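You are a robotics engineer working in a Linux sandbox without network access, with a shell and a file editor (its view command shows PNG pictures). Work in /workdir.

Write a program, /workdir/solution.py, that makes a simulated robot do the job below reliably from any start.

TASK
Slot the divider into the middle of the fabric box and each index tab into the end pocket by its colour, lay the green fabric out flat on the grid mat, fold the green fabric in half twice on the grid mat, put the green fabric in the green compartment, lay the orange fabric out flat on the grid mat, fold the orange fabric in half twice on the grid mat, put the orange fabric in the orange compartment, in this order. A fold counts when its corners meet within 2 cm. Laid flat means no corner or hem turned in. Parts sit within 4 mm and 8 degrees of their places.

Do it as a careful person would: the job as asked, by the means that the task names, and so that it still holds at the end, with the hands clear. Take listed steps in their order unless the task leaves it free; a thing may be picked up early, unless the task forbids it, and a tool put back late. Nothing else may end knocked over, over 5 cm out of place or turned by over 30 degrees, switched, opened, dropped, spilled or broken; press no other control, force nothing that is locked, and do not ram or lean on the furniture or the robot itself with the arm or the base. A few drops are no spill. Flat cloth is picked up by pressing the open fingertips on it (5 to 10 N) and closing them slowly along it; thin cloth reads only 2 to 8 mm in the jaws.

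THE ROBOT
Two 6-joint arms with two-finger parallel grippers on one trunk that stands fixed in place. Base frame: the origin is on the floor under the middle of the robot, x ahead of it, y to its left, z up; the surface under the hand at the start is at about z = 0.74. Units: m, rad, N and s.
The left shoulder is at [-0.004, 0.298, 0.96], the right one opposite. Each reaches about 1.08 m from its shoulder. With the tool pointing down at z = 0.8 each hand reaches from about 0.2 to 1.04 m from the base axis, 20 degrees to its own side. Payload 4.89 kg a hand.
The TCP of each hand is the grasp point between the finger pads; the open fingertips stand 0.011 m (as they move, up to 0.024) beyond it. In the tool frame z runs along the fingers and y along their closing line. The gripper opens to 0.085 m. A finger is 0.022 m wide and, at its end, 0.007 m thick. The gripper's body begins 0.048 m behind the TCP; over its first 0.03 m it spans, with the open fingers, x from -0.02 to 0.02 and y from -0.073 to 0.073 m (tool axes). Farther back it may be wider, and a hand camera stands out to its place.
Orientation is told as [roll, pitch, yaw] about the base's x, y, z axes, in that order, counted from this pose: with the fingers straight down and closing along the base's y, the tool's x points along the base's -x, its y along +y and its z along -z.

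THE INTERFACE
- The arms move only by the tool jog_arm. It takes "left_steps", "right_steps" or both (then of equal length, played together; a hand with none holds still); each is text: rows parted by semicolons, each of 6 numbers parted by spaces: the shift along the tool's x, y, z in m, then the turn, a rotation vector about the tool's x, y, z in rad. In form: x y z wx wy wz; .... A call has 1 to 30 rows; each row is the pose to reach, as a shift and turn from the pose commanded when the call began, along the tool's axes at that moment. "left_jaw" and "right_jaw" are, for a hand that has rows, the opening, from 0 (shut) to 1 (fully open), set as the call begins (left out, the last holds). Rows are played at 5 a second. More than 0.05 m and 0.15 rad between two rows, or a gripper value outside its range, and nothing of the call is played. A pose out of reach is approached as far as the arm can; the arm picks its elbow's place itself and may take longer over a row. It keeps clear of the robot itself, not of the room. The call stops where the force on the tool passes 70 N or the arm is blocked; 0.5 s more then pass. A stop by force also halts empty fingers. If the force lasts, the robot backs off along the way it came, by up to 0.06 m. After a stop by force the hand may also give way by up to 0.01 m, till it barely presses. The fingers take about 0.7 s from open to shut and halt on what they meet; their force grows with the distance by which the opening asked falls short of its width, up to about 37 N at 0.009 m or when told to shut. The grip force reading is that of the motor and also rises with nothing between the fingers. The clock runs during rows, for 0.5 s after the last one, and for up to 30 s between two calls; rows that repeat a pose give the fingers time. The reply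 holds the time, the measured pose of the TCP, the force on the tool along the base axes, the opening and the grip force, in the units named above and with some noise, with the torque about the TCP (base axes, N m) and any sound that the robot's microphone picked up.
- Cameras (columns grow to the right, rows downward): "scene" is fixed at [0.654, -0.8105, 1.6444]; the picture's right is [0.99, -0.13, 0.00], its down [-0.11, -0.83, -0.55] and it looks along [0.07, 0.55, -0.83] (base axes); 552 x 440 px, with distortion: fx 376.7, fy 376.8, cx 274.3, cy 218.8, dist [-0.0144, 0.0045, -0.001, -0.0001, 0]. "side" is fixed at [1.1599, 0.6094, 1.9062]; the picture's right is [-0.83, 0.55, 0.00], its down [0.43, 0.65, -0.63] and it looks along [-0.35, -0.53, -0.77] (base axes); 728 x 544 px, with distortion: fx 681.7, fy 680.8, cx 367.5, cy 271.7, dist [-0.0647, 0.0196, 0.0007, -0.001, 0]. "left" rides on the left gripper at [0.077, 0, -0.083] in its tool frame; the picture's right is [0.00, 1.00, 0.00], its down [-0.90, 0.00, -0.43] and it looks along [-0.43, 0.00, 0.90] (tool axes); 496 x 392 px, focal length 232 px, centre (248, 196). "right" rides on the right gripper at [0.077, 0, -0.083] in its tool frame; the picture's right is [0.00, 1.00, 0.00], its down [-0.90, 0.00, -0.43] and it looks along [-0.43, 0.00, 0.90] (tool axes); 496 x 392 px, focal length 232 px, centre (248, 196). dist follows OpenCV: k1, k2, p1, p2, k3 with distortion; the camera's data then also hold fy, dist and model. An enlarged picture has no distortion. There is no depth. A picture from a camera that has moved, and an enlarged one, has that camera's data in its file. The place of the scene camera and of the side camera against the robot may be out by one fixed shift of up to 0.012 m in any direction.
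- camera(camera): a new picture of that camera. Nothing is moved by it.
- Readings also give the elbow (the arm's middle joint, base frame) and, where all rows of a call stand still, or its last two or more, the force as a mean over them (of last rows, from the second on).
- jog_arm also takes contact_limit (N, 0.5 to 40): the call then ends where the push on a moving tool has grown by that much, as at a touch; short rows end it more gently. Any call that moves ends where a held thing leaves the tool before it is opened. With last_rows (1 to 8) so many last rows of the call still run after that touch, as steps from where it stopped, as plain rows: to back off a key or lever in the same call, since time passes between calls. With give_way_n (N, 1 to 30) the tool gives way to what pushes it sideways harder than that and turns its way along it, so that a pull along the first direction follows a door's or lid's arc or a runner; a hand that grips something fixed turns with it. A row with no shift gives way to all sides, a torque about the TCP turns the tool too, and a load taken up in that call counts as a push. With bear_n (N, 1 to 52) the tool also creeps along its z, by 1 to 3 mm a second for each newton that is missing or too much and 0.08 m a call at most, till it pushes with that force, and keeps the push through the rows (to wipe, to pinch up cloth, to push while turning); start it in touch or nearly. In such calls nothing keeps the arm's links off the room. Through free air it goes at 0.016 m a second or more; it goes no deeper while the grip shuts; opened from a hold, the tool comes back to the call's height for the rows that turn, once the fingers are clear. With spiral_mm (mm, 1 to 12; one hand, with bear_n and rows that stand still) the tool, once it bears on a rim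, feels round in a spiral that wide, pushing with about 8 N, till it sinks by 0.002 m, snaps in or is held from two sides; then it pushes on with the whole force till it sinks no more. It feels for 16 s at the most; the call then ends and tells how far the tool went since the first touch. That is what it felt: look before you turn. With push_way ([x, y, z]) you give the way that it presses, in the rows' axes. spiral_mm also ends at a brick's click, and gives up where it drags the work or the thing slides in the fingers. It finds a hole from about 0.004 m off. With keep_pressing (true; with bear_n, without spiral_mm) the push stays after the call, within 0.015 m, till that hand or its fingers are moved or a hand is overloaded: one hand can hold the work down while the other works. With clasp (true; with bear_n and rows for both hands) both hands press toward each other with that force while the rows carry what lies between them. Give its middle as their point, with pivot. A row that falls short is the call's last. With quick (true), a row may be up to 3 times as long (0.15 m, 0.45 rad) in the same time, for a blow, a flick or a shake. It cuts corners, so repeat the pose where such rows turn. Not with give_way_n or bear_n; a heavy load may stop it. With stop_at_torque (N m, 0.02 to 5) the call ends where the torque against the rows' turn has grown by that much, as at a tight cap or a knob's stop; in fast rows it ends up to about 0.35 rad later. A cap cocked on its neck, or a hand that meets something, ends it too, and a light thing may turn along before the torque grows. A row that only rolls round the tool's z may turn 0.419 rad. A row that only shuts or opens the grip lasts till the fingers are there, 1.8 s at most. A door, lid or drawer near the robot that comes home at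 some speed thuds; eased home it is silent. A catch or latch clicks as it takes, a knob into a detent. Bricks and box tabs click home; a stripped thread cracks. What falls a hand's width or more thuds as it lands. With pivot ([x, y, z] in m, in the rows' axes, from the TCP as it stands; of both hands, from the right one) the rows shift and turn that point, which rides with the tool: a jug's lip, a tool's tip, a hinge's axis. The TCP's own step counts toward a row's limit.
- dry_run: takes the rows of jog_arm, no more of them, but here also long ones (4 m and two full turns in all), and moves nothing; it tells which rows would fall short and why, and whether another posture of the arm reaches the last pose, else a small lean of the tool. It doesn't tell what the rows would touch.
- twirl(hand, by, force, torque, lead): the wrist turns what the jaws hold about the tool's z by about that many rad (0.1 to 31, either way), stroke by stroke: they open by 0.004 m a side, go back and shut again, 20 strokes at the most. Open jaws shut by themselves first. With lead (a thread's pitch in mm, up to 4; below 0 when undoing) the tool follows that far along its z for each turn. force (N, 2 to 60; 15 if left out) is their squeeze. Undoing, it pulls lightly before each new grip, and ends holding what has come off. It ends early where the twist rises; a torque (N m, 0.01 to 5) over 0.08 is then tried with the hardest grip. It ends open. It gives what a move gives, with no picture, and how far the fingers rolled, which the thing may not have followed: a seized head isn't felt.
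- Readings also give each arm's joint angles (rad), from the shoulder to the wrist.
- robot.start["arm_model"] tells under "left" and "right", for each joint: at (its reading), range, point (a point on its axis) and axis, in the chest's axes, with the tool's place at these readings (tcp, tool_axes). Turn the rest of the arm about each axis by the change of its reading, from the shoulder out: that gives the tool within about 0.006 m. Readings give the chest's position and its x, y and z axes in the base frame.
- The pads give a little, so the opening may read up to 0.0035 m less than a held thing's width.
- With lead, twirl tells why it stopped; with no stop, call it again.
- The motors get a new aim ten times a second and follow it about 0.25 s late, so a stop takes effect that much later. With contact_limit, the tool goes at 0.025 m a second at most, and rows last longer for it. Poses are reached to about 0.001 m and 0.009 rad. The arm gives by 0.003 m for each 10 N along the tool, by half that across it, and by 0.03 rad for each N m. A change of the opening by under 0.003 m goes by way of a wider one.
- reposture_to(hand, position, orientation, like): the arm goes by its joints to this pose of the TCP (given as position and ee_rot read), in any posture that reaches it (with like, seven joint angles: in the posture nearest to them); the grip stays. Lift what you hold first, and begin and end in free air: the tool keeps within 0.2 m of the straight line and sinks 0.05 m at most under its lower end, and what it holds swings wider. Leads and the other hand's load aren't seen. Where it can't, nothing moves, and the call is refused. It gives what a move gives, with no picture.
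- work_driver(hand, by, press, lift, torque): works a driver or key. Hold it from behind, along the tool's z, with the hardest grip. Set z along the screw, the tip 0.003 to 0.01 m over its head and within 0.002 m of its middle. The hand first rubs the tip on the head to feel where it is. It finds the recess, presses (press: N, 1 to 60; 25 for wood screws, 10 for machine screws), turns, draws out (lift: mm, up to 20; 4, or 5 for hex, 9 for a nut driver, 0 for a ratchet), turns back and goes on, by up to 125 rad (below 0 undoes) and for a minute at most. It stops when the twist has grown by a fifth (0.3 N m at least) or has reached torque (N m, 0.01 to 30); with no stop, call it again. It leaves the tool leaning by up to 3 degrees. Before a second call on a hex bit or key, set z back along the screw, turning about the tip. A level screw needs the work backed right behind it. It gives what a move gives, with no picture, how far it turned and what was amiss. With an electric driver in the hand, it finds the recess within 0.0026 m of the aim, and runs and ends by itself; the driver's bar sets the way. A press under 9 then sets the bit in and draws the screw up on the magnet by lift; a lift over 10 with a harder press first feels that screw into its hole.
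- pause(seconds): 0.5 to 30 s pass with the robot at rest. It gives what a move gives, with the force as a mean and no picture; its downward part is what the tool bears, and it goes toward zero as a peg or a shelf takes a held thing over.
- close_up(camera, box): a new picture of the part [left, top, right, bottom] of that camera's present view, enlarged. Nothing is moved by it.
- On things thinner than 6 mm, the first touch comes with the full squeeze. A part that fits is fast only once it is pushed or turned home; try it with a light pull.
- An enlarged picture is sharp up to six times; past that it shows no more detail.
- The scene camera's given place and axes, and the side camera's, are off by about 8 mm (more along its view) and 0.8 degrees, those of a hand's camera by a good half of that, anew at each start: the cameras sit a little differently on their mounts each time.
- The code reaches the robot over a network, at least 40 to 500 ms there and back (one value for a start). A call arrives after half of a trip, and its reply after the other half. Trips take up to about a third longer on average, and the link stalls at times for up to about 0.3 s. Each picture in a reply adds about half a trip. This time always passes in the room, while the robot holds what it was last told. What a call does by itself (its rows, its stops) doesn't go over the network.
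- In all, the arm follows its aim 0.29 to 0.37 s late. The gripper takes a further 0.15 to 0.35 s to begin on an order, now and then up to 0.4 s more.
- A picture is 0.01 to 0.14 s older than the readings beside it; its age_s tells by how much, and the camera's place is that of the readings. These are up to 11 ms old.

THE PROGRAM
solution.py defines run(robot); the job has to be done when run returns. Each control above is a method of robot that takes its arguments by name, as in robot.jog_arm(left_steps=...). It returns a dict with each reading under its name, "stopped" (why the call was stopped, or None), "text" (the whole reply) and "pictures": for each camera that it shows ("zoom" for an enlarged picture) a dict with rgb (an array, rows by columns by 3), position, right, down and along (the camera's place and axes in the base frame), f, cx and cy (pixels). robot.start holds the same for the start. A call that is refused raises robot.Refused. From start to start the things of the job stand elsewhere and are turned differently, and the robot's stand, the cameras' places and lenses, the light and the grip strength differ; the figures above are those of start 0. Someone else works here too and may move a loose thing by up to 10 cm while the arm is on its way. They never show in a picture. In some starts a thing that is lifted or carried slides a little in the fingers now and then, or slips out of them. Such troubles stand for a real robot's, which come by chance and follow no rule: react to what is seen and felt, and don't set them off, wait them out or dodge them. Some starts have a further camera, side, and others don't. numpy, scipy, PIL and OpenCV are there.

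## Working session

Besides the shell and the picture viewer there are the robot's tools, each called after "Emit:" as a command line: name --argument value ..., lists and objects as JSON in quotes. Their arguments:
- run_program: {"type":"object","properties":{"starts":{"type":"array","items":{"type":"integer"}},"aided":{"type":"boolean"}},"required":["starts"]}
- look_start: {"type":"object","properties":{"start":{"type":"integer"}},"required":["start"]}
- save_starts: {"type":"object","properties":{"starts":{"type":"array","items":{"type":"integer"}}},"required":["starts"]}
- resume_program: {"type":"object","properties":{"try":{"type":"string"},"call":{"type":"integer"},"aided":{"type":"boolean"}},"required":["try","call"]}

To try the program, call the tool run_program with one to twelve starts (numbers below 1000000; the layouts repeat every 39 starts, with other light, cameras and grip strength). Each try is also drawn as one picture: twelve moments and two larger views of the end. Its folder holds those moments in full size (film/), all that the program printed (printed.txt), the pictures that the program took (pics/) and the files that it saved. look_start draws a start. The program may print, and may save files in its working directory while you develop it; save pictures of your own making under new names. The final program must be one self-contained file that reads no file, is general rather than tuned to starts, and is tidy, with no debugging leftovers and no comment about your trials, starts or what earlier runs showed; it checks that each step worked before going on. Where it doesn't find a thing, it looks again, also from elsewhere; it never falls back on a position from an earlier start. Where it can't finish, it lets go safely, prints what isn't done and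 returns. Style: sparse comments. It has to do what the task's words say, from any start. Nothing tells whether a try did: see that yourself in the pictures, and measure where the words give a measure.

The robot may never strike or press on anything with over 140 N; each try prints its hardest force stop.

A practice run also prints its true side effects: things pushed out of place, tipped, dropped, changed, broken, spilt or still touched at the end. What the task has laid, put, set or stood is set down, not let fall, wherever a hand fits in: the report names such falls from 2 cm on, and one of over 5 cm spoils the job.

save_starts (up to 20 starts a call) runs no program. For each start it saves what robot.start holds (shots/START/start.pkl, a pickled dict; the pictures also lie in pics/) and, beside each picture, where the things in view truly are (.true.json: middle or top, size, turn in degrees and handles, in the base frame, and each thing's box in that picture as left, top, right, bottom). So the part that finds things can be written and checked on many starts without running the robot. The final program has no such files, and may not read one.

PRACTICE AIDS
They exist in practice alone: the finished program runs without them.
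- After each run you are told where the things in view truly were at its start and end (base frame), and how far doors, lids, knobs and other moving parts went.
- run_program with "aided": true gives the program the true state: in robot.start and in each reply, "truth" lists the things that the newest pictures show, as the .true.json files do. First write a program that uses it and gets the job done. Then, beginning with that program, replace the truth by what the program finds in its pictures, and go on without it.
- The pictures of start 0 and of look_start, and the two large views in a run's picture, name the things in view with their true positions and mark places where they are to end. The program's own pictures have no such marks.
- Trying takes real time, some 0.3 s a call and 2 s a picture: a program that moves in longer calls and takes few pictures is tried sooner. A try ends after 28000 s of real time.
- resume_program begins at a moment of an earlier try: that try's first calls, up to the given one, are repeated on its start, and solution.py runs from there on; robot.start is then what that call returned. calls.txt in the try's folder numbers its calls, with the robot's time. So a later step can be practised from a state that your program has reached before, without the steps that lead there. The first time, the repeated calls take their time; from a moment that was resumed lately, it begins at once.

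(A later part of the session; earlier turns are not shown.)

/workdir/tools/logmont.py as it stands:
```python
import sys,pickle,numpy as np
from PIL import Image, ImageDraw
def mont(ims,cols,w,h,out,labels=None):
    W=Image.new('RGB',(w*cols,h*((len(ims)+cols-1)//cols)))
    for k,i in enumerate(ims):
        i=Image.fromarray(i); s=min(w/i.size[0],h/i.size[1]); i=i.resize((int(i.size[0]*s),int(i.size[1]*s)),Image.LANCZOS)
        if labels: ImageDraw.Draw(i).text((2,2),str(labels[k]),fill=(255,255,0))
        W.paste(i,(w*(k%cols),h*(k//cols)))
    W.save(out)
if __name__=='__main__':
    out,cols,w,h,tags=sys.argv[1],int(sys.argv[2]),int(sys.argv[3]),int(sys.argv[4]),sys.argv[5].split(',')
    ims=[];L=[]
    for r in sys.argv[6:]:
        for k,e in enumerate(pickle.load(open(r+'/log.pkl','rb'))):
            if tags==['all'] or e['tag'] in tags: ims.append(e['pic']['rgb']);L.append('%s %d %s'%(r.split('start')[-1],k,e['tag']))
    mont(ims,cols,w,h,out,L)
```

```bash
cd /workdir && cat src/40_fabric.py body.py
```

```text
# ---------------------------------------------------------------- handling the fabrics

FINGERTIP = 0.0245
PLEAT = 0.034
HOLDING = 0.00055
DRAW = 0.08
SMOOTH = 6
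BACK = 0.02
HANG = 'hem'


def raised(pose, by):
    return pose[0] + by * UP, pose[1]


class Grip:
    """One hand's pinch: the fingers close along 'inward', which points to the bulk of the cloth."""

    def __init__(self, arm, point, inward, side, tilt=(0.0, 0.0, 0.0), shut=False):
        self.arm, self.point, self.inward, self.side, self.tilt, self.shut = arm, point, inward, side, np.array(tilt), shut
        self.table, self.roll = point[2], 0.0

    def start(self):
        self.roll = 0.0
        return self.pose(self.point, self.inward)

    def pose(self, point, inward):
        """The fingertips at a point, leant out no more than the reach asks; None if that does not help."""
        out, down = self.arm.outward(point), point[2] < self.table + 0.04
        axis = inward * np.sign(np.cross(out, inward)[2]) if down and not self.shut else np.cross(UP, out)
        for lean in (0.0, 0.08, 0.16, 0.25, 0.35) + (() if down else (0.5, 0.65, 0.8)):
            R = turn(-axis * lean) @ leaning(self.side * inward) @ turn(self.tilt)
            p = point - R @ [-0.009 * np.clip(R[2, 0] / 0.2, -1, 1), 0, FINGERTIP]
            q = self.arm.solve(p + (0.06 * UP + 0.012 * out if down else 0.025 * out), R, any_roll=True)
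            if q is not None:
                self.roll += wrap(q[5] - self.roll)
                return p, turn(self.arm.forward(q)[3][5] * (np.clip(self.roll, -2.85, 2.85) - self.roll)) @ R
        return None


class Course:
    """The way on which two hands lift a sheet and lay it down, so that it trails behind them; 'end' is their last place."""

    def __init__(self, grips, end, lead, hang, run, square):
        left, right = (grips[hand].point for hand in HANDS)
        self.span, self.end, self.lead, self.hang, self.run = norm(left - right), end, lead, hang, run
        self.start = Frame.flat((left + right) / 2, bearing(left - right) - np.pi / 2)
        self.inwards = {hand: grips[hand].inward @ self.start.R for hand in HANDS}
        if square:
            self.inwards = {hand: unit(np.round(way * 0.6) + 0.1 * way) for hand, way in self.inwards.items()}

    def station(self, frame):
        left = min(self.span / 2, SIDE / 2 - MARGIN)
        return {hand: (frame.place([0, v, 0]), frame.R @ self.inwards[hand]) for hand, v in zip(HANDS, (left, left - self.span))}

    def before_end(self, steps):
        return [self.station(self.end.nudged([-self.lead * min(s, self.run), 0, z, 0, 0, 0])) for s, z in steps]

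    def rising(self, height):
        shift, swing = self.end.place([-self.lead * 0.6 * self.hang, 0, 0]) - self.start.p, rotvec(self.start.R.T @ self.end.R)
        return [self.station(Frame(self.start.p + s * shift + z * height * UP, self.start.R @ turn(s * swing)))
                for s, z in ((0.1, 0.45), (0.4, 0.8), (0.7, 0.95), (1.0, 1.0))]

    def sinking(self):
        return self.before_end(((self.hang + 0.035, self.hang + 0.04), (min(self.hang + 0.01, self.run - 0.02), self.hang - 0.005), (0.035, 0.06), (-BACK, 0.036)))

    def checkpoints(self):
        return self.rising(self.hang + 0.06)[:2] + self.sinking()[::3] + self.before_end([(-DRAW - 0.02, 0.041)])


class Fabric:
    """Spreads one fabric on the mat, folds it and puts it away."""

    def __init__(self, cell, colour):
        self.cell, self.body, self.eyes, self.mat, self.colour = cell, cell.body, cell.eyes, cell.mat, colour
        self.held, self.left_at = {}, [self.mat.p]

    def on_mat(self, u, v, angle=0.0):
        return self.mat.nudged([u, v, 0, 0, 0, angle])

    def tip(self, hand):
        p, R = self.body.pose(hand)
        return p + FINGERTIP * R[:, 2]

    def look_down(self, near, points, slant=0.0):
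        pose = self.eyes.aimed('right', near, 0.1 * self.body.arms['right'].outward(near) + slant - UP, 0.42, self.mat.R[:, 1])
        self.body.travel({'right': pose, 'left': self.cell.park('left')}, {hand: FULL_OPEN for hand in HANDS})
        return self.eyes.look('right', points, 0.03, tag='slant' if np.any(slant) else 'survey')

    def survey(self, near):
        """The fabric from above, with its relief; looks again, and elsewhere, till all of it is in the picture."""
        for attempt in range(4):
            near = at_height(near, self.mat.p[2])
            view = self.look_down(near, near + rectangle(0.15, 0.17, 0.05)[0] @ self.mat.R.T)
            try:
                cloth = Cloth(view, self.colour, near + 0.002 * UP, free=self.cell.free)
            except Trouble:
                near = self.cell.find_heap(self.colour)
                continue
            if cloth.seen.mean() > 0.98 or attempt >= 2:
                cloth.add_relief([view] + [self.look_down(near, cloth.edge, 0.28 * way) for way in self.mat.R.T[1::-1]], self.mat)
                return cloth
            near = cloth.middle
        raise Trouble('the %s fabric is not in view' % self.colour)

    def rate(self, grips, stations):
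        """How well these grips can be taken and carried through the stations; None if they cannot."""
        score, trial = 0.0, {hand: copy.copy(grip) for hand, grip in grips.items()}
        for station in [None] + stations:
            poses = {hand: grip.pose(*station[hand]) if station else grip.start() for hand, grip in trial.items()}
            if None in poses.values() or not all(self.cell.clear(*pose) for pose in poses.values()):
                return None
            room = self.body.room(poses) if len(poses) == 2 else 1.0
            if room < 0.012:
                return None
            score += min(room, 0.06) - 0.3 * sum(1 + R[2, 2] for _, R in poses.values())
            score -= sum(0.003 * abs(grip.roll) + 0.2 * max(abs(grip.roll) - 2.7, 0) for grip in trial.values())
        return score

    def choose(self, wanted, plan, tilts=(0.0,), shut=False):
        """The best grips for a dict of hand: (point, inward), judged there and at the stations that plan(grips) gives."""
        middle = np.mean([point for point, _ in wanted.values()], axis=0)
        for tilt in tilts:
            options = []
            for sides in itertools.product((1, -1), repeat=len(wanted)):
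                grips = {}
                for side, (hand, (point, inward)) in zip(sides, wanted.items()):
                    x, y, _ = unit(point - middle) @ leaning(side * inward)
                    away = np.array([y, -x, 0.0] if shut else [0.0, -np.sign(x), 0.0])
                    grips[hand] = Grip(self.body.arms[hand], at_height(point, self.mat.p[2]), inward, side, tilt * away, shut)
                score = self.rate(grips, plan(grips))
                if score is not None:
                    options.append((score, grips))
            if options:
                return max(options, key=lambda option: option[0])[1]
        return None

    def pinch(self, grips, opening=PLEAT):
        """Presses the open fingertips on the cloth, closes them and lifts a little; puts it back if a hand is empty."""
        if grips is None:
            raise Trouble('the %s fabric is out of reach' % self.colour)
        body = self.body
        poses = {hand: grip.start() for hand, grip in grips.items()}
        body.travel({hand: raised(pose, 0.06) for hand, pose in poses.items()}, {hand: opening for hand in grips})
        self.held = dict(grips)
        body.sweep({hand: [raised(pose, 0.004)] for hand, pose in poses.items()}, 0.12)
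        body.stay(grips, 4, bear_n=7)
        body.stay(grips, 5, 0.0, bear_n=7)
        note('closed', *['%.1f' % (1000 * body.width(h)) for h in grips])
        if self.holds():
            body.sweep({hand: [raised(body.pose(hand), 0.025)] for hand in grips}, 0.1)
        note('pinched', [(h, body.width(h), body.now[h + '_gripper_force']) for h in grips])
        if not self.holds():
            body.sweep({hand: [raised(pose, 0.003)] for hand, pose in poses.items()}, 0.1)
            self.open_pressing(opening)
            self.let_go(opening, 0)
            raise Trouble('the pinch missed the %s fabric' % self.colour)

    def holds(self):
        return all(self.body.width(hand) > HOLDING for hand in self.held)

    def check_hold(self):
        if not self.holds():
            raise Trouble('the %s fabric is not in the fingers' % self.colour)

    def carry(self, stations, speed=0.2, **options):
        """Takes the held points through stations, each a dict of hand: (point, inward)."""
        routes = {hand: [grip.pose(*s[hand]) for s in stations] for hand, grip in self.held.items()}
        if any(pose is None for route in routes.values() for pose in route):
            raise Trouble('the way with the %s fabric is out of reach' % self.colour)
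        stopped = self.body.sweep(routes, speed, **options)
        for hand, grip in self.held.items():
            grip.point, grip.inward = stations[-1][hand]
        self.check_hold()
        if stopped:
            raise Trouble(stopped)

    def open_pressing(self, opening):
        self.body.stay(self.held, 3, bear_n=8)
        self.body.stay(self.held, 5, opening, bear_n=8)

    def land(self, way, draw):
        """Sets the held edge down so that it points ahead, then draws the pleats out by its very rim."""
        body = self.body
        body.sweep({hand: [(body.pose(hand)[0] - way * BACK - 0.033 * UP, body.pose(hand)[1])] for hand in self.held}, 0.1)
        self.open_pressing(PLEAT)
        rims, routes = {}, {}
        for hand, grip in self.held.items():
            outward = -grip.side * level(body.pose(hand)[1][:, 1])
            rims[hand] = at_height(self.tip(hand), grip.table) + outward * (PLEAT / 2 + 0.008)
            grip.inward, grip.shut = -outward, True
            routes[hand] = [grip.pose(rims[hand] + way * s + 0.003 * UP, grip.inward) for s in (0.0, draw)]
        if all(None not in route for route in routes.values()):
            body.sweep({hand: [raised(body.pose(hand), 0.03), raised(route[0], 0.03)] for hand, route in routes.items()}, 0.15)
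            body.play({hand: [raised(route[0], z) for z in (0.03, 0.03, 0.03, 0.015, 0.0)] for hand, route in routes.items()}, dict.fromkeys(routes, 0.0))
            self.peek('rim')
            legs = {hand: body.leg(hand, *route) for hand, route in routes.items()}
            body.play({hand: [leg(s) for s in np.r_[0, 0, np.linspace(0, 1, 9)]] for hand, leg in legs.items()}, bear_n=SMOOTH)
            self.peek('drawn')
        else:
            note('no draw')
        self.let_go(0.01, 0)

    def let_go(self, opening=0.03, rows=3):
        body = self.body
        if rows:
            body.stay(self.held, rows, opening)
        poses = {hand: body.pose(hand) for hand in self.held}
        body.sweep({hand: [(p - 0.06 * R[:, 2], R)] for hand, (p, R) in poses.items()}, 0.15, {hand: opening for hand in poses})
        self.left_at, self.held = [self.tip(hand) for hand in self.held], {}

    def set_down(self):
        """Lays whatever is still held on the mat and opens the fingers."""
        body = self.body
        empty = [hand for hand in self.held if not HOLDING < body.width(hand) < 0.02]
        self.left_at = [self.tip(hand) for hand in self.held] or self.left_at
        self.held = {hand: grip for hand, grip in self.held.items() if hand not in empty}
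        if empty:
            body.sweep({hand: [raised(body.pose(hand), 0.05)] for hand in empty}, jaws={hand: PLEAT for hand in empty})
        if not self.held:
            return
        if len(self.held) == 1:
            body.travel({hand: self.cell.park(hand) for hand in HANDS if hand not in self.held})
        middle = np.mean([self.tip(hand) for hand in self.held], axis=0)
        goals = self.mat.place([[-0.08, 0.08, max(middle[2] - self.mat.p[2], 0.05)], [-0.08, -0.04 * (len(self.held) == 1), 0.012]])
        body.sweep({hand: [(body.pose(hand)[0] + goal - middle, body.pose(hand)[1]) for goal in goals] for hand in self.held}, 0.15)
        self.let_go()

    def tauten(self, most):
        """Draws the hands apart till the cloth pulls; gives how far they have parted."""
        p, R = self.body.pose('right')
        away = level(self.tip('right') - self.tip('left'))
        self.body.play({'right': [(p + away * s, R) for s in np.arange(0.004, max(most, 0.01), 0.004)]}, contact_limit=2.0)
        self.check_hold()
        note('taut %.3f %.3f %.1f' % (norm(self.tip('right') - self.tip('left')), norm(self.body.pose('right')[0] - p), (self.body.force('left') - self.body.force('right')) @ away / 2))
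        return (self.body.pose('right')[0] - p) @ away

    def lay_out(self, grips, course):
        """Hangs the fabric from both hands, taut, and lays it down."""
        self.pinch(grips)
        course.span -= 0.008
        self.carry(course.rising(0.3), ease=True)
        course.span += self.tauten(0.35 - course.span) - 0.005
        self.carry(course.sinking()[:1], ease=True)
        self.carry(course.sinking()[1:], 0.12)
        self.tauten(0.025)
        self.land(course.lead * course.end.R[:, 0], DRAW)

    def hang_out(self, spots):
        """Hangs the fabric from the right hand by its best spot, and trails it across the mat."""
        station = lambda u, v, z: {'right': (self.mat.place([u, v, z]), self.mat.R[:, 1])}
        for spot in sorted(spots, key=lambda spot: -spot.merit + 0.5 * spot.corner * (HANG == 'hem')):
            grips = self.choose({'right': (spot.point, spot.closing)}, lambda _: [station(-0.05, -0.1, 0.0)])
            if grips:
                break
        note('hang', self.mat.local(spot.point)[:2].round(2), '%.2f' % spot.merit, spot.corner)
        mark([(spot.point, spot.closing)])
        self.pinch(grips)
        grip = self.held['right']
        self.carry([{'right': (grip.point + 0.25 * UP, grip.inward)}, station(-0.05, 0.0, 0.41)], ease=True)
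        self.carry([station(-0.06, 0.17, 0.36)], ease=True)
        self.carry([station(-0.06, 0.16, 0.3), station(-0.05, -0.06, 0.06), station(-0.05, -0.1, 0.036)], 0.15)
        self.land(-self.mat.R[:, 1], 0.04)

    def drag_in(self, cloth, spots):
        """Slides a heap onto the mat, where both hands can get at it."""
        shift = self.mat.place([-0.05, -0.02, 0.0]) - at_height(cloth.middle, self.mat.p[2])
        for spot in sorted(spots, key=lambda spot: -0.05 * spot.merit - spot.point @ unit(shift)):
            station = lambda s, z: {'right': (at_height(spot.point, self.mat.p[2] + z) + s * shift, spot.closing)}
            grips = self.choose({'right': (spot.point, spot.closing)}, lambda _: [station(1.2, 0.0)])
            if grips:
                break
        mark([(spot.point, spot.closing)])
        self.pinch(grips)
        self.carry([station(1.2, 0.025), station(1.2, 0.01)], ease=True)
        self.let_go()

    def plan_lay(self, cloth, spots, flip):
        """The most promising pair of spots that the hands can take: the poorer spot's merit, the grips and their course."""
        arm, pairs = self.body.arms['left'], []
        squareness = np.interp(cloth.area, [0.03, 0.05], [0.3, 1.0])
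        for left in spots:
            if Grip(arm, left.point, left.closing, 1).start() is None:
                continue
            for right in spots:
                span, line = norm(left.point - right.point), unit(left.point - right.point)
                if span < 0.105 or line @ self.mat.R[:, 1] < -0.15:
                    continue
                ahead = np.array([line[1], -line[0], 0.0])
                side = np.sign((left.bulk + right.bulk + 10 * (cloth.middle - left.point)) @ ahead) or 1.0
                beyond = ((left.point - cloth.edge[::10]) @ ahead * side).max()
                aligned = min(spot.bulk @ unit(side * ahead - sign * line * spot.corner) for spot, sign in ((left, 1), (right, -1)))
                shared = beyond < 0.05 and max(cloth.share_hem(left, right), squareness * (aligned > 0.9))
                score = left.merit + right.merit + min(span, 0.22) * (2.0 + 2.0 * shared) - 0.3 * (span > 0.27)
                score += 0.08 * shared * sum(abs(spot.closing @ line) < 0.5 for spot in (left, right))
                pairs.append((score - 6 * squareness * max(beyond - 0.04, 0), left, right, shared > 0, side))
        tried = []
        for score, left, right, shared, side in sorted(pairs, key=lambda pair: -pair[0]):
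            points, line = np.array([left.point, right.point]), unit(left.point - right.point)
            if sum(np.abs(points - other).max() < 0.03 for other in tried) >= 4:
                continue
            if len(tried) > 60:
                break
            tried.append(points)
            lead, span = side if flip else -side, norm(points[0] - points[1])
            aside = shared * (left.corner - right.corner) * max(SIDE / 2 - MARGIN - span / 2, 0)
            end = self.on_mat(-0.015, 0.0, 0.12).nudged([lead * (SIDE / 2 - DEPTH - DRAW), aside, 0, 0, 0, 0])
            run = self.mat.local(end.p)[0] + MAT[0] / 2 + 0.012 if lead > 0 else 1.0
            course = lambda grips: Course(grips, end, lead, SIDE - DEPTH - PLEAT / 2 if shared else SIDE, run, shared)
            wanted = {hand: (spot.point, spot.closing * np.sign(spot.closing @ (spot.bulk - 0.3 * sign * line)))
                      for hand, spot, sign in zip(HANDS, (left, right), (1, -1))}
            grips = self.choose(wanted, lambda grips: course(grips).checkpoints(), (0.0, 0.2, 0.38))
            if grips:
                note('flip' if flip else 'pair', '%.2f/%.2f n%d' % (score, max(p[0] for p in pairs), len(tried)), 'hem' * bool(shared), lead, 't%.1f' % norm(grips['left'].tilt),
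                     *['%s%s%.2f' % (self.mat.local(s.point)[:2].round(2), 'C' if s.corner else 'd' if s.closing is s.bulk else 'e', s.merit) for s in (left, right)])
                mark([(s.point, s.closing) for s in (left, right)])
                return min(left.merit, right.merit), grips, course(grips)
        return None

    def spread(self, near, tries=24):
        cloth, idle = self.survey(near), 0
        for k in range(tries + 1):
            note('cloth %.4f' % cloth.area, ['%s %.2f %.0f' % (self.mat.local(c.tip)[:2].round(2), c.merit, 1000 * c.missing) for c in cloth.corners], 'FLAT' * bool(cloth.is_flat()))
            if k == tries or self.body.now['time'] > TIME_LIMIT:
                return cloth
            used = lambda spot: any(norm(spot.point - point) < 0.05 for point in self.left_at)
            spots = [spot._replace(merit=spot.merit - 0.1 * used(spot) + self.cell.chance.uniform(0, 0.05)) for spot in cloth.spots()]
            plan = self.plan_lay(cloth, spots, False) if idle < 3 else None
            self.diag = cloth.area > 0.038
            try:
                if plan:
                    self.lay_out(*plan[1:])
                elif HANG == 'drag' and k == 0:
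                    self.drag_in(cloth, spots)
                else:
                    self.hang_out(spots)
            except Trouble as trouble:
                note(trouble)
                self.set_down()
            before, cloth = cloth, self.survey(self.mat.place([-0.02, 0.0, 0.0]) if self.mat.local(self.left_at[0])[1] > -0.2 else cloth.middle)
            idle = 0 if not plan or cloth.area > 0.047 else idle + (cloth.area < before.area + 0.003)

    def peek(self, tag):
        if self.diag:
            for hand in self.held:
                self.eyes.look(hand, [self.tip(hand)], 0.06, tag=tag)
TIME_LIMIT=250
class Cell:
    def __init__(s,robot):
        s.body,s.eyes,s.mat=quick_setup(robot); s.chance=np.random.default_rng(START)
    def park(s,h): return park_pose(s.body,h)
    def free(s,p): return s.mat.local(p)[...,1]<0.19
    def find_heap(s,c): return np.array([.62,-.47,.74] if c=='green' else [.79,-.54,.74])
    def clear(s,p,R):
        c=s.mat.local(p+Arm.HAND[:,:3]@R.T); r=Arm.HAND[:,3]
        return not ((c[:,1]+r>0.188)&(c[:,2]-r<0.052)).any()
    def snapshot(s,tag):
        c=s.eyes.fixed[-1]; s.eyes.look(c,[s.body.pose(h)[0]+dz*UP for h in HANDS for dz in (0,-0.25) if s.body.width(h)<0.02],0.08,tag=tag)
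def chain(robot):
    cell=Cell(robot); mat=cell.mat; U,V=mat.R[:,0],mat.R[:,1]
    global SMOOTH,HANG
    col='orange' if START%2 else 'green'; SMOOTH=[3,7][START//2%2]; HANG=['hem','drag'][START//6]
    f=Fabric(cell,col)
    cloth=f.spread(cell.find_heap(col))
    note('FLAT' if cloth.is_flat() else 'NOT')
def run(robot):
    try: chain(robot)
    except Exception: note(traceback.format_exc())
    savelog()
```

```bash
cd /workdir && cat src/30_cloth.py
```

```text
# ---------------------------------------------------------------- seeing the fabrics

SIDE = 0.25
DEPTH = 0.032
MARGIN = 0.016
EDGE = 0.011


def dyed(view, colour):
    red, blue, bright = view.tones()
    if colour == 'green':
        return (red < -0.13) & (blue < -0.06) & (bright > 12)
    return (red > 0.22) & (blue < -0.08) & (blue > -1.55 * red) & (bright > 12)


def cloth_mask(view, colour, near, allowed=True):
    """The fabric's pixels: its dyed squares or stripes, and the pale threads among them."""
    mm = view.scale(near) / 1000
    core = morph(dyed(view, colour) & allowed, cv2.MORPH_OPEN, 0.6 * mm)
    fringe = morph(core, cv2.MORPH_DILATE, 5.5 * mm)
    bluish = view.tones()[1] > 0.11
    around = [cv2.GaussianBlur((m & ~fringe).astype(np.float32), (0, 0), 4 * mm) for m in (bluish, ~bluish)]
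    mask = morph(core, cv2.MORPH_CLOSE, 6 * mm) | (fringe & (around[0] > 4 * around[1]))
    return morph(mask & ~bluish, cv2.MORPH_CLOSE, 1.2 * mm)


def fit_line(points):
    """A point on the line through most of the points, and its direction in their order."""
    x, y, px, py = cv2.fitLine(points[:, :2].astype(np.float32) * 1000, cv2.DIST_HUBER, 1.0, 0.01, 0.01).ravel()
    along = np.array([x, y, 0.0])
    return np.array([px / 1000, py / 1000, points[0, 2]]), along * np.sign(along @ (points[-1] - points[0]))


def crossing(first, second):
    (p, a), (q, b) = first, second
    return p + a * np.cross(q - p, b)[2] / np.cross(a, b)[2]


class Corner:
    """Where two hems meet, or would meet if the tip were not turned in."""

    def __init__(self, tip, inward, index, missing=0.0, merit=0.0):
        self.tip, self.inward, self.index, self.missing, self.merit = tip, inward, index, missing, merit

    def side(self, sense):
        """The direction of the hem that leaves the corner in this sense round the outline."""
        return turn(-sense * np.pi / 4 * UP) @ self.inward


Spot = collections.namedtuple('Spot', 'point closing bulk index merit corner')
Flaw = collections.namedtuple('Flaw', 'point outward missing height')


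class Cloth:
    """A fabric as it lies in one picture: its outline, hems and corners."""

    def __init__(self, view, colour, near, half=0.27, free=None):
        self.chart = chart = Chart(near, (half, half), 0.001)
        mask = chart.draw(view, cloth_mask(view, colour, near)) > 0.5
        patches = blobs(mask if free is None else mask & free(chart.points), 400)
        if not patches:
            raise Trouble('the %s fabric is not in view' % colour)
        self.mask = ndimage.binary_fill_holes(patches[0])
        self.area = self.mask.sum() * chart.step ** 2
        self.middle = chart.points[self.mask].mean(0)
        edge = outline(self.mask)[::-1]
        run = np.r_[0, np.cumsum(np.linalg.norm(np.diff(edge, axis=0), axis=1))]
        edge = np.column_stack([np.interp(np.arange(run[-1]), run, c) for c in edge.T])
        self.edge = chart.place(ndimage.gaussian_filter1d(edge, 1.0, axis=0, mode='wrap'))
        self.seen = view.inside(view.project(self.edge), 3) & (np.abs(self.edge - near).max(1) < half - 0.004)
        self.read_weave(view)
        self.corners = self.find_corners()

    def read_weave(self, view):
        """Marks the stretches of the outline that run with the pattern, as hems do and most folds do not."""
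        ink = self.chart.draw(view, np.log(view.rgb[..., 2] + 4.0))
        self.ink = ink = cv2.GaussianBlur(ink, (0, 0), 1.0) - cv2.GaussianBlur(ink, (0, 0), 6.0)
        slope = (cv2.Sobel(ink, -1, 1, 0) + 1j * cv2.Sobel(ink, -1, 0, 1)) * morph(self.mask, cv2.MORPH_ERODE, 3)
        weave = np.abs(slope) ** 2 * np.exp(4j * np.angle(slope))
        cells = self.chart.cell(self.edge)
        local = sum(k * sample(cv2.GaussianBlur(part, (0, 0), 6), cells) for k, part in ((1, weave.real), (1j, weave.imag)))
        along = np.roll(self.edge, -7, 0) - np.roll(self.edge, 7, 0)
        slant = np.abs(wrap(np.arctan2(along[:, 1], along[:, 0]) - np.angle(local) / 4, np.pi / 2))
        self.hem = (slant < 0.25) & self.seen
        self.grain = np.angle(weave.sum()) / 4

    def evenness(self, tip, first, second):
        """How much of the pattern inside a corner is explained by threads along its two hems."""
        steps = np.arange(0.0, 0.032, 0.001)
        patch = sample(self.ink, self.chart.cell(tip + steps[:, None, None] * first + steps[:, None] * second))
        return float((patch.mean(0).var() + patch.mean(1).var()) / (patch.var() + 1e-6))

    def stretch(self, first, last):
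        return np.arange(first, last) % len(self.edge)

    def find_corners(self):
        along = np.roll(self.edge, -8, 0) - np.roll(self.edge, 8, 0)
        before, after = np.roll(along, 22, 0), np.roll(along, -22, 0)
        self.bend = bend = np.arctan2(np.cross(before, after)[:, 2], (before * after).sum(1))
        found = []
        for i in np.flatnonzero((bend > 0.7) & self.seen)[::3]:
            for gap, length in ((4, 24), (6, 44), (16, 40), (28, 40)):
                sides = self.stretch(i - gap - length, i - gap), self.stretch(i + gap, i + gap + length)
                hem = min(self.hem[side].mean() for side in sides)
                if hem < 0.6:
                    continue
                lines = [fit_line(self.edge[side]) for side in sides]
                if np.cross(lines[0][1], lines[1][1])[2] < 0.92:
                    continue
                tip, inward = crossing(*lines), unit(lines[1][1] - lines[0][1])
                ragged = max(np.abs(np.cross(self.edge[side] - p, a)[:, 2]).mean() for side, (p, a) in zip(sides, lines))
                missing = max(((self.edge[self.stretch(i - gap, i + gap)] - tip) @ inward).min(), 0.0)
                even = self.evenness(tip + inward * (0.01 + missing), -lines[0][1], lines[1][1])
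                merit = hem * np.sqrt(even) * min(1.0, 0.6 + length / 100) - 150 * ragged - 10 * missing
                found.append(Corner(tip, inward, i, missing, merit))
        corners = []
        for corner in sorted(found, key=lambda c: -c.merit):
            if corner.merit > 0.1 and all(norm(corner.tip - c.tip) > 0.04 for c in corners):
                corners.append(corner)
        return corners

    def spot(self, index):
        """A point of the outline, with the directions along it and into the cloth."""
        point, along = fit_line(self.edge[self.stretch(index - 14, index + 15)])
        return point, along, np.cross(UP, along)

    def add_relief(self, views, mat):
        """Measures how high the fabric stands over the mat."""
        low, high = self.edge.min(0), self.edge.max(0)
        self.map = Chart(at_height((low + high) / 2, mat.p[2]), (high - low)[:2] / 2 + 0.03, 0.0012)
        height, cost = relief(views, self.map, np.arange(-0.006, 0.0301, 0.0012))
        cloth = sample(morph(self.mask, cv2.MORPH_DILATE, 12), self.chart.cell(self.map.points), 0)
        bare = ~cloth & (np.abs(mat.local(self.map.points)[..., :2]) < MAT / 2 - 0.008).all(-1) & (np.abs(height) < 0.004)
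        terms = (self.map.points - self.middle) * [1, 1, 0] + UP
        if bare.sum() > 2000:
            known = terms[bare][::20]
            plane = least_squares(lambda x: np.r_[known @ x - height[bare][::20], 0.3 * x[:2]], np.zeros(3), loss='cauchy', f_scale=0.0004).x
            height -= terms @ plane
        self.height = np.where(cost < 0.3, height, 0.03)

    def under(self, point, closing):
        """The share of the fingertips that would be on the cloth at a pinch, and how high the cloth is there."""
        patch = point + np.linspace(-0.024, 0.024, 13)[:, None, None] * closing + np.linspace(-0.012, 0.012, 7)[:, None] * np.cross(UP, closing)
        on = sample(self.mask, self.chart.cell(patch), 0)
        heights = sample(self.height, self.map.cell(patch))[on]
        return min(on[:2].mean(), on[-2:].mean()), np.median(heights) if on.any() else 0.0

    def spots(self):
        """Places to pinch; the best take a single layer at a true corner, the next best at a hem or a pointed tip."""
        found = []
        for corner, sense in itertools.product(self.corners, (1, -1)):
            point = corner.tip + corner.side(sense) * (MARGIN + 1.4 * corner.missing) + corner.side(-sense) * DEPTH
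            found.append((0.7, Spot(point, corner.side(-sense), corner.inward, corner.index, 0.5 + 0.5 * corner.merit, True)))
        sharpness = np.linalg.norm(np.roll(self.edge, 35, 0) + np.roll(self.edge, -35, 0) - 2 * self.edge, axis=1) / 0.07
        for i in np.flatnonzero((sharpness > 0.72) & (sharpness == ndimage.maximum_filter1d(sharpness, 60, mode='wrap')) & self.seen):
            inward = unit(self.edge[self.stretch(i - 35, i + 36)].mean(0) - self.edge[i])
            if sample(self.mask, self.chart.cell(self.edge[i] + 0.02 * inward[None]), 0)[0]:
                found.append((0.2, Spot(self.edge[i] + 0.028 * inward, inward, inward, i, 0.7, True)))
                found.append((0.0, Spot(self.edge[i] + 0.018 * inward, np.cross(UP, inward), inward, i, 0.65, True)))
        for i in range(0, len(self.edge), 12):
            point, along, inward = self.spot(i)
            near = self.stretch(i - 20, i + 21)
            straight = np.abs((self.edge[near] - point) @ inward).max() < 0.004
            merit = 0.25 + 0.35 * self.hem[near].mean() * straight
            if self.seen[near].all():
                found.append((0.7, Spot(point + DEPTH * inward, inward, inward, i, merit, False)))
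                if straight:
                    found.append((0.7, Spot(point + EDGE * inward, along, inward, i, merit - 0.1, False)))
        spots = []
        for least, spot in found:
            cover, height = self.under(spot.point, spot.closing)
            if cover >= least:
                spots.append(spot._replace(merit=spot.merit * np.interp(height, [0.003, 0.005, 0.009, 0.02], [1, 0.85, 0.55, 0.25])))
        return spots

    def share_hem(self, first, second):
        """Whether one straight hem runs between two spots."""
        count = len(self.edge)
        start, end = min((first.index, second.index), (second.index, first.index), key=lambda ends: (ends[1] - ends[0]) % count)
        length = (end - start) % count
        return 60 < length < 1100 * norm(self.edge[end] - self.edge[start]) and self.hem[self.stretch(start, start + length)].mean() > 0.55

    def chord(self, point, way):
        """Where a line through the cloth enters and leaves it."""
        line = point + np.arange(-0.36, 0.36, 0.001)[:, None] * way
        on = np.flatnonzero(sample(self.mask, self.chart.cell(line), 0))
        return (line[on[0]], line[on[-1]]) if len(on) else (point, point)

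    def peak(self, point, outward, depth):
        """The greatest height on a strip that leads in from the outline."""
        strip = point - np.arange(0.002, depth, 0.002)[:, None] * outward
        return float(sample(self.height, self.map.cell(strip)).max())

    def flaws(self):
        """The places on the outline where cloth is missing from the square."""
        axes = np.array([heading(self.grain), heading(self.grain + np.pi / 2)])
        local = (self.edge - self.middle) @ axes.T
        low, high = np.percentile(local, [6, 94], axis=0)
        found = []
        for k in (0, 1):
            for offset in np.linspace(low[1 - k] + 0.04, high[1 - k] - 0.04, 3):
                ends = self.chord(self.middle + offset * axes[1 - k], axes[k])
                missing = SIDE - norm(ends[1] - ends[0])
                flaws = [Flaw(end, way, missing, self.peak(end, way, 0.05)) for end, way in zip(ends, (-axes[k], axes[k]))]
                if missing > 0.012:
                    found.append(max(flaws, key=lambda flaw: flaw.height))
        for signs in itertools.product((1, -1), repeat=2):
            outward = unit(signs @ axes)
            ideal = self.middle + np.where(np.array(signs) > 0, high, low) @ axes
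            reach = (self.edge - ideal) @ outward
            point = self.edge[reach > reach.max() - 0.004].mean(0)
            sharp = [c for c in self.corners if norm(c.tip - point) < 0.02 and c.missing < 0.006]
            height = self.peak(point, outward, 0.03)
            if not sharp or height > 0.009:
                found.append(Flaw(point, outward, max(-reach.max(), 0.01), height))
        return found

    def is_flat(self):
        corners = sorted(self.corners[:4], key=lambda c: c.index)
        return (len(corners) == 4 and self.area > 0.93 * SIDE ** 2 and max(c.missing for c in corners) < 0.006
                and all(abs(norm(a.tip - b.tip) - SIDE) < 0.016 for a, b in zip(corners, corners[1:] + corners[:1])))

    def box(self, direction):
        """Middle, axis, length and width of the rectangle that the outline fills, with the axis nearest a direction."""
        points = cv2.boxPoints(cv2.minAreaRect(self.edge[:, :2].astype(np.float32)))
        points = np.column_stack([points, np.full(4, self.edge[0, 2])])
        lines = []
        for a, b in zip(points, np.roll(points, -1, 0)):
            off = np.abs(np.cross(self.edge - a, unit(b - a))[:, 2])
            share = (self.edge - a) @ (b - a) / norm(b - a) ** 2
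            lines.append(fit_line(self.edge[(off < 0.03) & (np.abs(share - 0.5) < 0.35)]))
        points = np.array([crossing(a, b) for a, b in zip(lines, lines[1:] + lines[:1])])
        first, second = (points[1] - points[0] + points[2] - points[3]) / 2, (points[3] - points[0] + points[2] - points[1]) / 2
        first, second = sorted([first, second], key=lambda v: -abs(unit(v) @ direction))
        return points.mean(0), np.cross(unit(second), UP) * np.sign(np.cross(unit(second), UP) @ direction), norm(first), norm(second)
```

```bash
cd /workdir && cat tools/collect.py tools/seq2.py tools/lib.py; cat src/dev.py src/dev2.py
```

```text
from lib import *
# collect.py run... : caches every survey as a Cloth in /tmp/cl_RUN.pkl
MT=Frame.flat([.725,-.226,.74],np.radians(-9))
def surveys(run,s):
    lg=log(f'{run}_start{s}')
    for k,e in enumerate(lg):
        if e['tag']!='survey' or k+2>=len(lg) or lg[k+1]['tag']!='slant': continue
        v=asview(e); col=e.get('colour') or ['green','orange'][int(s)%2]; near=v.on_plane(v.size/2,.742)
        c=Cloth(v,col,near,free=lambda p:MT.local(p)[...,1]<.19); c.name=f'{run}.{s}/{k}'; c.colour=col
        c.views=[v,asview(lg[k+1]),asview(lg[k+2])]; c.entry=e
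        yield c
def picture(c,half=.165):
    ch=Chart(at_height((c.edge.min(0)+c.edge.max(0))/2,.742),(half,half),.001,np.radians(-9)); v=c.views[0]
    im=cv2.remap(v.rgb,v.project(ch.points).astype(np.float32),None,cv2.INTER_LINEAR)
    return ch,np.clip(im*(170/max(np.percentile(im,85),60)),0,255).astype(np.uint8)
def heights(c,ch):
    z=sample(c.height,c.map.cell(ch.points))
    col=cv2.applyColorMap(np.clip((z+.001)/.012*255,0,255).astype(np.uint8),cv2.COLORMAP_TURBO)[...,::-1].copy()
    col[~sample(c.mask,c.chart.cell(ch.points),0)]//=3; return col
if __name__=='__main__':
    ims=[];L=[]
    cs=[c for s in range(12) for c in surveys('013',s) if c.area>.0485]
    print(len(cs))
    for c in cs[:15]:
        c.add_relief(c.views,MT); ch,im=picture(c); ims+=[im[::-1],heights(c,ch)[::-1]]; L+=['%s %.3f'%(c.name,c.area),'']
    mont(ims,6,310,310,'view/a.png',L)
from lib import *
# seq2.py run size out mode starts...   mode: p = pictures, h = with heights, s = with sheets
run,size,out,mode=sys.argv[1],int(sys.argv[2]),sys.argv[3],sys.argv[4]
MT=Frame.flat([.725,-.226,.74],np.radians(-9))
ims=[];L=[]; n=1920//size
for s in sys.argv[5:]:
    lg=log(f'{run}_start{s}'); row=[]; hs=[]
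    for k,e in enumerate(lg):
        if e['tag']=='sheet' and 's' in mode: row.append((e['pic']['rgb'],'')); hs.append((np.zeros((9,9,3),np.uint8),''))
        if e['tag']!='survey' or k+2>=len(lg) or lg[k+1]['tag']!='slant': continue
        v=asview(e); col=e.get('colour') or ['green','orange'][int(s)%2]; near=v.on_plane(v.size/2,.742)
        if 'f' in mode and norm(near-MT.p)>.15: continue
        c=Cloth(v,col,near,free=lambda p:MT.local(p)[...,1]<.19)
        ch=Chart(at_height((c.edge.min(0)+c.edge.max(0))/2,.742),(.165,.175),.001,np.radians(-9))
        im=cv2.remap(v.rgb,v.project(ch.points).astype(np.float32),None,cv2.INTER_LINEAR)
        im=np.clip(im*(170/max(np.percentile(im,85),60)),0,255).astype(np.uint8)
        for p,d in e.get('grips',[]):
            w=np.cross(UP,d)*.011
            for sg in(1,-1): cv2.line(im,*(tuple(int(x) for x in ch.cell(p+sg*d*.02+t*w)) for t in(1,-1)),(255,0,255),3)
        for a,b,d,inw in e.get('strokes',[]):
            P=lambda p:tuple(int(x) for x in ch.cell(p)); cl=(255,0,0) if inw else (255,255,0)
            cv2.arrowedLine(im,P(b),P(d),cl,1); cv2.circle(im,P(a),3,cl,-1)
        row.append((im[::-1],'%s/%d %.0fs %.3f'%(s,k,e['read']['time'],c.area)))
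        if 'h' in mode:
            c.add_relief([v,asview(lg[k+1]),asview(lg[k+2])],MT); z=sample(c.height,c.map.cell(ch.points))
            col=cv2.applyColorMap(np.clip((z+.001)/.012*255,0,255).astype(np.uint8),cv2.COLORMAP_TURBO)[...,::-1].copy()
            col[~sample(c.mask,c.chart.cell(ch.points),0)]//=3; hs.append((col[::-1],''))
    for r in (row,hs)[:1+('h' in mode)]:
        r+=[(np.zeros((9,9,3),np.uint8),'')]*(-len(r)%n); ims+=[x[0] for x in r]; L+=[x[1] for x in r]
mont(ims,n,size,int(size*1.06),out,L)
import glob,sys,pickle,os
sys.path.insert(0,'/workdir/tools')
from logmont import mont
for f in sorted(glob.glob('/workdir/src/[0-9]*.py')): exec(compile(open(f).read(),f,'exec'))
np.set_printoptions(precision=4,suppress=True,linewidth=200)
def start(s): return pickle.load(open(f'/workdir/shots/{s}/start.pkl','rb'))
def log(r): return pickle.load(open(glob.glob(f'/workdir/runs/{r}')[0]+'/log.pkl','rb'))
def asview(e):
    v=View.__new__(View); v.__dict__.update(e['view'])
    if 'tool' in e['view']: v.tool=Frame(*e['view']['tool'])
    return v
def draw_mask(v,m,c=(255,255,0)):
    im=v.rgb.copy() if isinstance(v,View) else v
    cv2.drawContours(im,cv2.findContours(m.astype(np.uint8),cv2.RETR_LIST,cv2.CHAIN_APPROX_NONE)[0],-1,c,1); return im
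MATF=Frame.flat([.725,-.226,.742],np.radians(-9))
def draw_cloth(v,c,crop=True):
    px=v.project(c.chart.points).astype(np.float32); im=cv2.remap(v.rgb,px,None,cv2.INTER_LINEAR)
    for p,h in zip(c.chart.cell(c.edge),c.hem): cv2.circle(im,tuple(int(round(x)) for x in p),0,(255,255,0) if h else (255,0,255),-1)
    for k in c.corners:
        a,b=(tuple(int(x) for x in c.chart.cell(q)) for q in (k.tip,k.tip+0.03*k.inward)); cv2.line(im,a,b,(255,0,0),2)
    for h in c.hems():
        idx=(h.corner.index+h.sense*np.arange(15,int(h.length*1000),6))%len(c.edge)
        for i in idx:
            p,a,n=c.spot(i); cv2.circle(im,tuple(int(x) for x in c.chart.cell(p+n*(0.008 if h.sense>0 else 0.012))),1,(0,255,255) if h.end else (255,255,255),-1)
        a,b=(tuple(int(x) for x in c.chart.cell(q)) for q in (h.corner.tip,h.corner.tip+0.02*h.corner.side(h.sense))); cv2.line(im,a,b,(0,0,255) if h.sense>0 else (0,0,0),2)
    im=im[::-1].copy()
    for k in c.corners:
        x,y=c.chart.cell(k.tip+0.04*k.inward); cv2.putText(im,'%.2f/%d'%(k.merit,k.missing*1000),(int(x)-30,im.shape[0]-int(y)),0,0.45,(255,255,255),2); cv2.putText(im,'%.2f/%d'%(k.merit,k.missing*1000),(int(x)-30,im.shape[0]-int(y)),0,0.45,(0,0,0),1)
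    if crop:
        x,y=c.chart.cell(c.middle); y=im.shape[0]-y; r=190
        im=cv2.getRectSubPix(im,(2*r,2*r),(float(x),float(y)))
    return im
def colour_of(v):
    ch=Chart(MATF.p,(.13,.13),.003); return max(('green','orange'),key=lambda c:ch.draw(v,dyed(v,c)).sum())


import os, pickle, time, sys, traceback
START=int(os.getcwd().split('start')[-1].split('_')[0]) if 'start' in os.getcwd() else 0
np.set_printoptions(precision=4,suppress=True,linewidth=200)
LOG=[]; T0=time.time(); BODY=[]
def note(*a):
    with open('notes.txt','a') as f: print('[%d %.0f %.0f]'%(BODY[0].robot._n if BODY else 0,BODY[0].now['time'] if BODY else 0,time.time()-T0),*a,file=f)
_look=Eyes.look
def look(self,camera,points=None,margin=0.02,tag=''):
    v=_look(self,camera,points,margin)
    d=dict(v.__dict__)
    if 'tool' in d: d['tool']=(v.tool.p,v.tool.R)
    LOG.append(dict(tag=tag or sys._getframe(1).f_code.co_name,cam=camera,view=d,colour=getattr(sys._getframe(1).f_locals.get('self'),'colour',None),pic=dict(rgb=v.rgb),read={k:x for k,x in self.body.now.items() if k not in('pictures','text')}))
    v.index=len(LOG)-1
    return v
Eyes.look=look
def savelog(): pickle.dump(LOG,open('log.pkl','wb'))
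def thing(tr,name):
    for t in tr or []:
        if t['name']==name: return t
def show(b,h,tag=''):
    r=b.now; note(tag,h,r[h+'_position'],r[h+'_ee_rot'],'F',r[h+'_wrist_force'],'w',r[h+'_gripper_width'],r[h+'_gripper_force'],r['stopped'])
def park_pose(b,h):
    base=b.arms[h].base
    return np.array([0.50,0.12 if h=='left' else -0.50,1.05]),TOOL_DOWN
def setup(robot):
    b=Body(robot); BODY.append(b); e=Eyes(b)
    mat=spot_mat(list(e.first.values()))
    shots=[]
    for h in HANDS:
        other=HANDS[h=='left']; out=b.arms[h].outward(mat.p); side=np.cross(UP,out)
        plan=[(35,0,0,.40),(38,-22,-75,.33),(25,15,70,.36),(55,0,0,.34)] if h=='left' else [(5,0,0,.42),(15,60,-80,.33),(25,0,150,.34),(15,-70,80,.36)]
        for k,(tilt,az,roll,dist) in enumerate(plan):
            d=-UP*np.cos(np.radians(tilt))+turn(UP*np.radians(az))@out*np.sin(np.radians(tilt))
            p,R=e.aimed(h,mat.p,d,dist,turn(UP*np.radians(roll))@side)
            if b.arms[h].solve(p,R) is None: note('unreachable',h,k); continue
            b.sweep({h:[(p,R)],other:[park_pose(b,other)]} if k==0 else {h:[(p,R)]}); b.wait(0.5)
            v=e.look(h,tag='cal')
            if k==0:
                mat=spot_mat([v]) or mat; v.white=e.white[h]=table_white(v,mat)
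            shots.append((h,v))
    t=time.process_time()
    mat,seats=calibrate(shots,mat); e.seats=seats
    note('mat',mat.p,np.degrees(bearing(mat.R[:,0])),seats,time.process_time()-t)
    for c in e.fixed: e.white[c]=table_white(e.first[c],mat)
    return b,e,mat
def peek(b,e,h,point,d,dist,size,tag,closing=None):
    if closing is None: closing=np.cross(UP,b.arms[h].outward(point))
    for c in (closing,-closing):
        p,R=e.aimed(h,point,d,dist,c)
        if b.arms[h].solve(p,R) is not None: break
    else: note('peek unreachable',tag); return
    b.move(h,p,R,jaw=0.085)
    return e.look(h,[point],size,tag=tag)
def quad(C):
    box=cv2.boxPoints(cv2.minAreaRect(C[:,:2].astype(np.float32)))
    return np.c_[box,np.full(4,C[0,2])]
_play=Body.play
def play(self,paths,jaws=None,**o):
    r=_play(self,paths,jaws,**o)
    for h,pa in paths.items():
        p,R=self.pose(h); dp=norm(p-pa[-1][0]); dr=norm(rotvec(R.T@pa[-1][1]))
        if 'contact_limit' not in o and (r or ((dp>0.008 or dr>0.04) and 'bear_n' not in o)): note('OFF',h,'%.4f %.3f'%(dp,dr),r)
    return r
Body.play=play
def quick_setup(robot):
    b=Body(robot); BODY.append(b); e=Eyes(b); mat=Frame.flat([.725,-.226,.74],np.radians(-9))
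    for c in e.fixed: e.white[c]=table_white(e.first[c],mat)
    shots=[]; h='right'; out=b.arms[h].outward(mat.p); side=np.cross(UP,out)
    for k,(tilt,az,roll,dist) in enumerate([(5,0,0,.42),(15,60,-80,.33),(15,-70,80,.36)]):
        d=-UP*np.cos(np.radians(tilt))+turn(UP*np.radians(az))@out*np.sin(np.radians(tilt))
        p,R=e.aimed(h,mat.p,d,dist,turn(UP*np.radians(roll))@side)
        b.sweep({h:[(p,R)],'left':[park_pose(b,'left')]})
        v=e.look(h,tag='cal')
        if k==0: v.white=e.white[h]=table_white(v,mat)
        v.white=e.white[h]; shots.append((h,v))
    mat,seats=calibrate(shots,mat); e.seats.update(seats); mat.p[2]=0.74
    return b,e,mat
def mark(x,key='grips'):
    for e in LOG[::-1]:
        if e['tag']=='survey': e[key]=x; break
```

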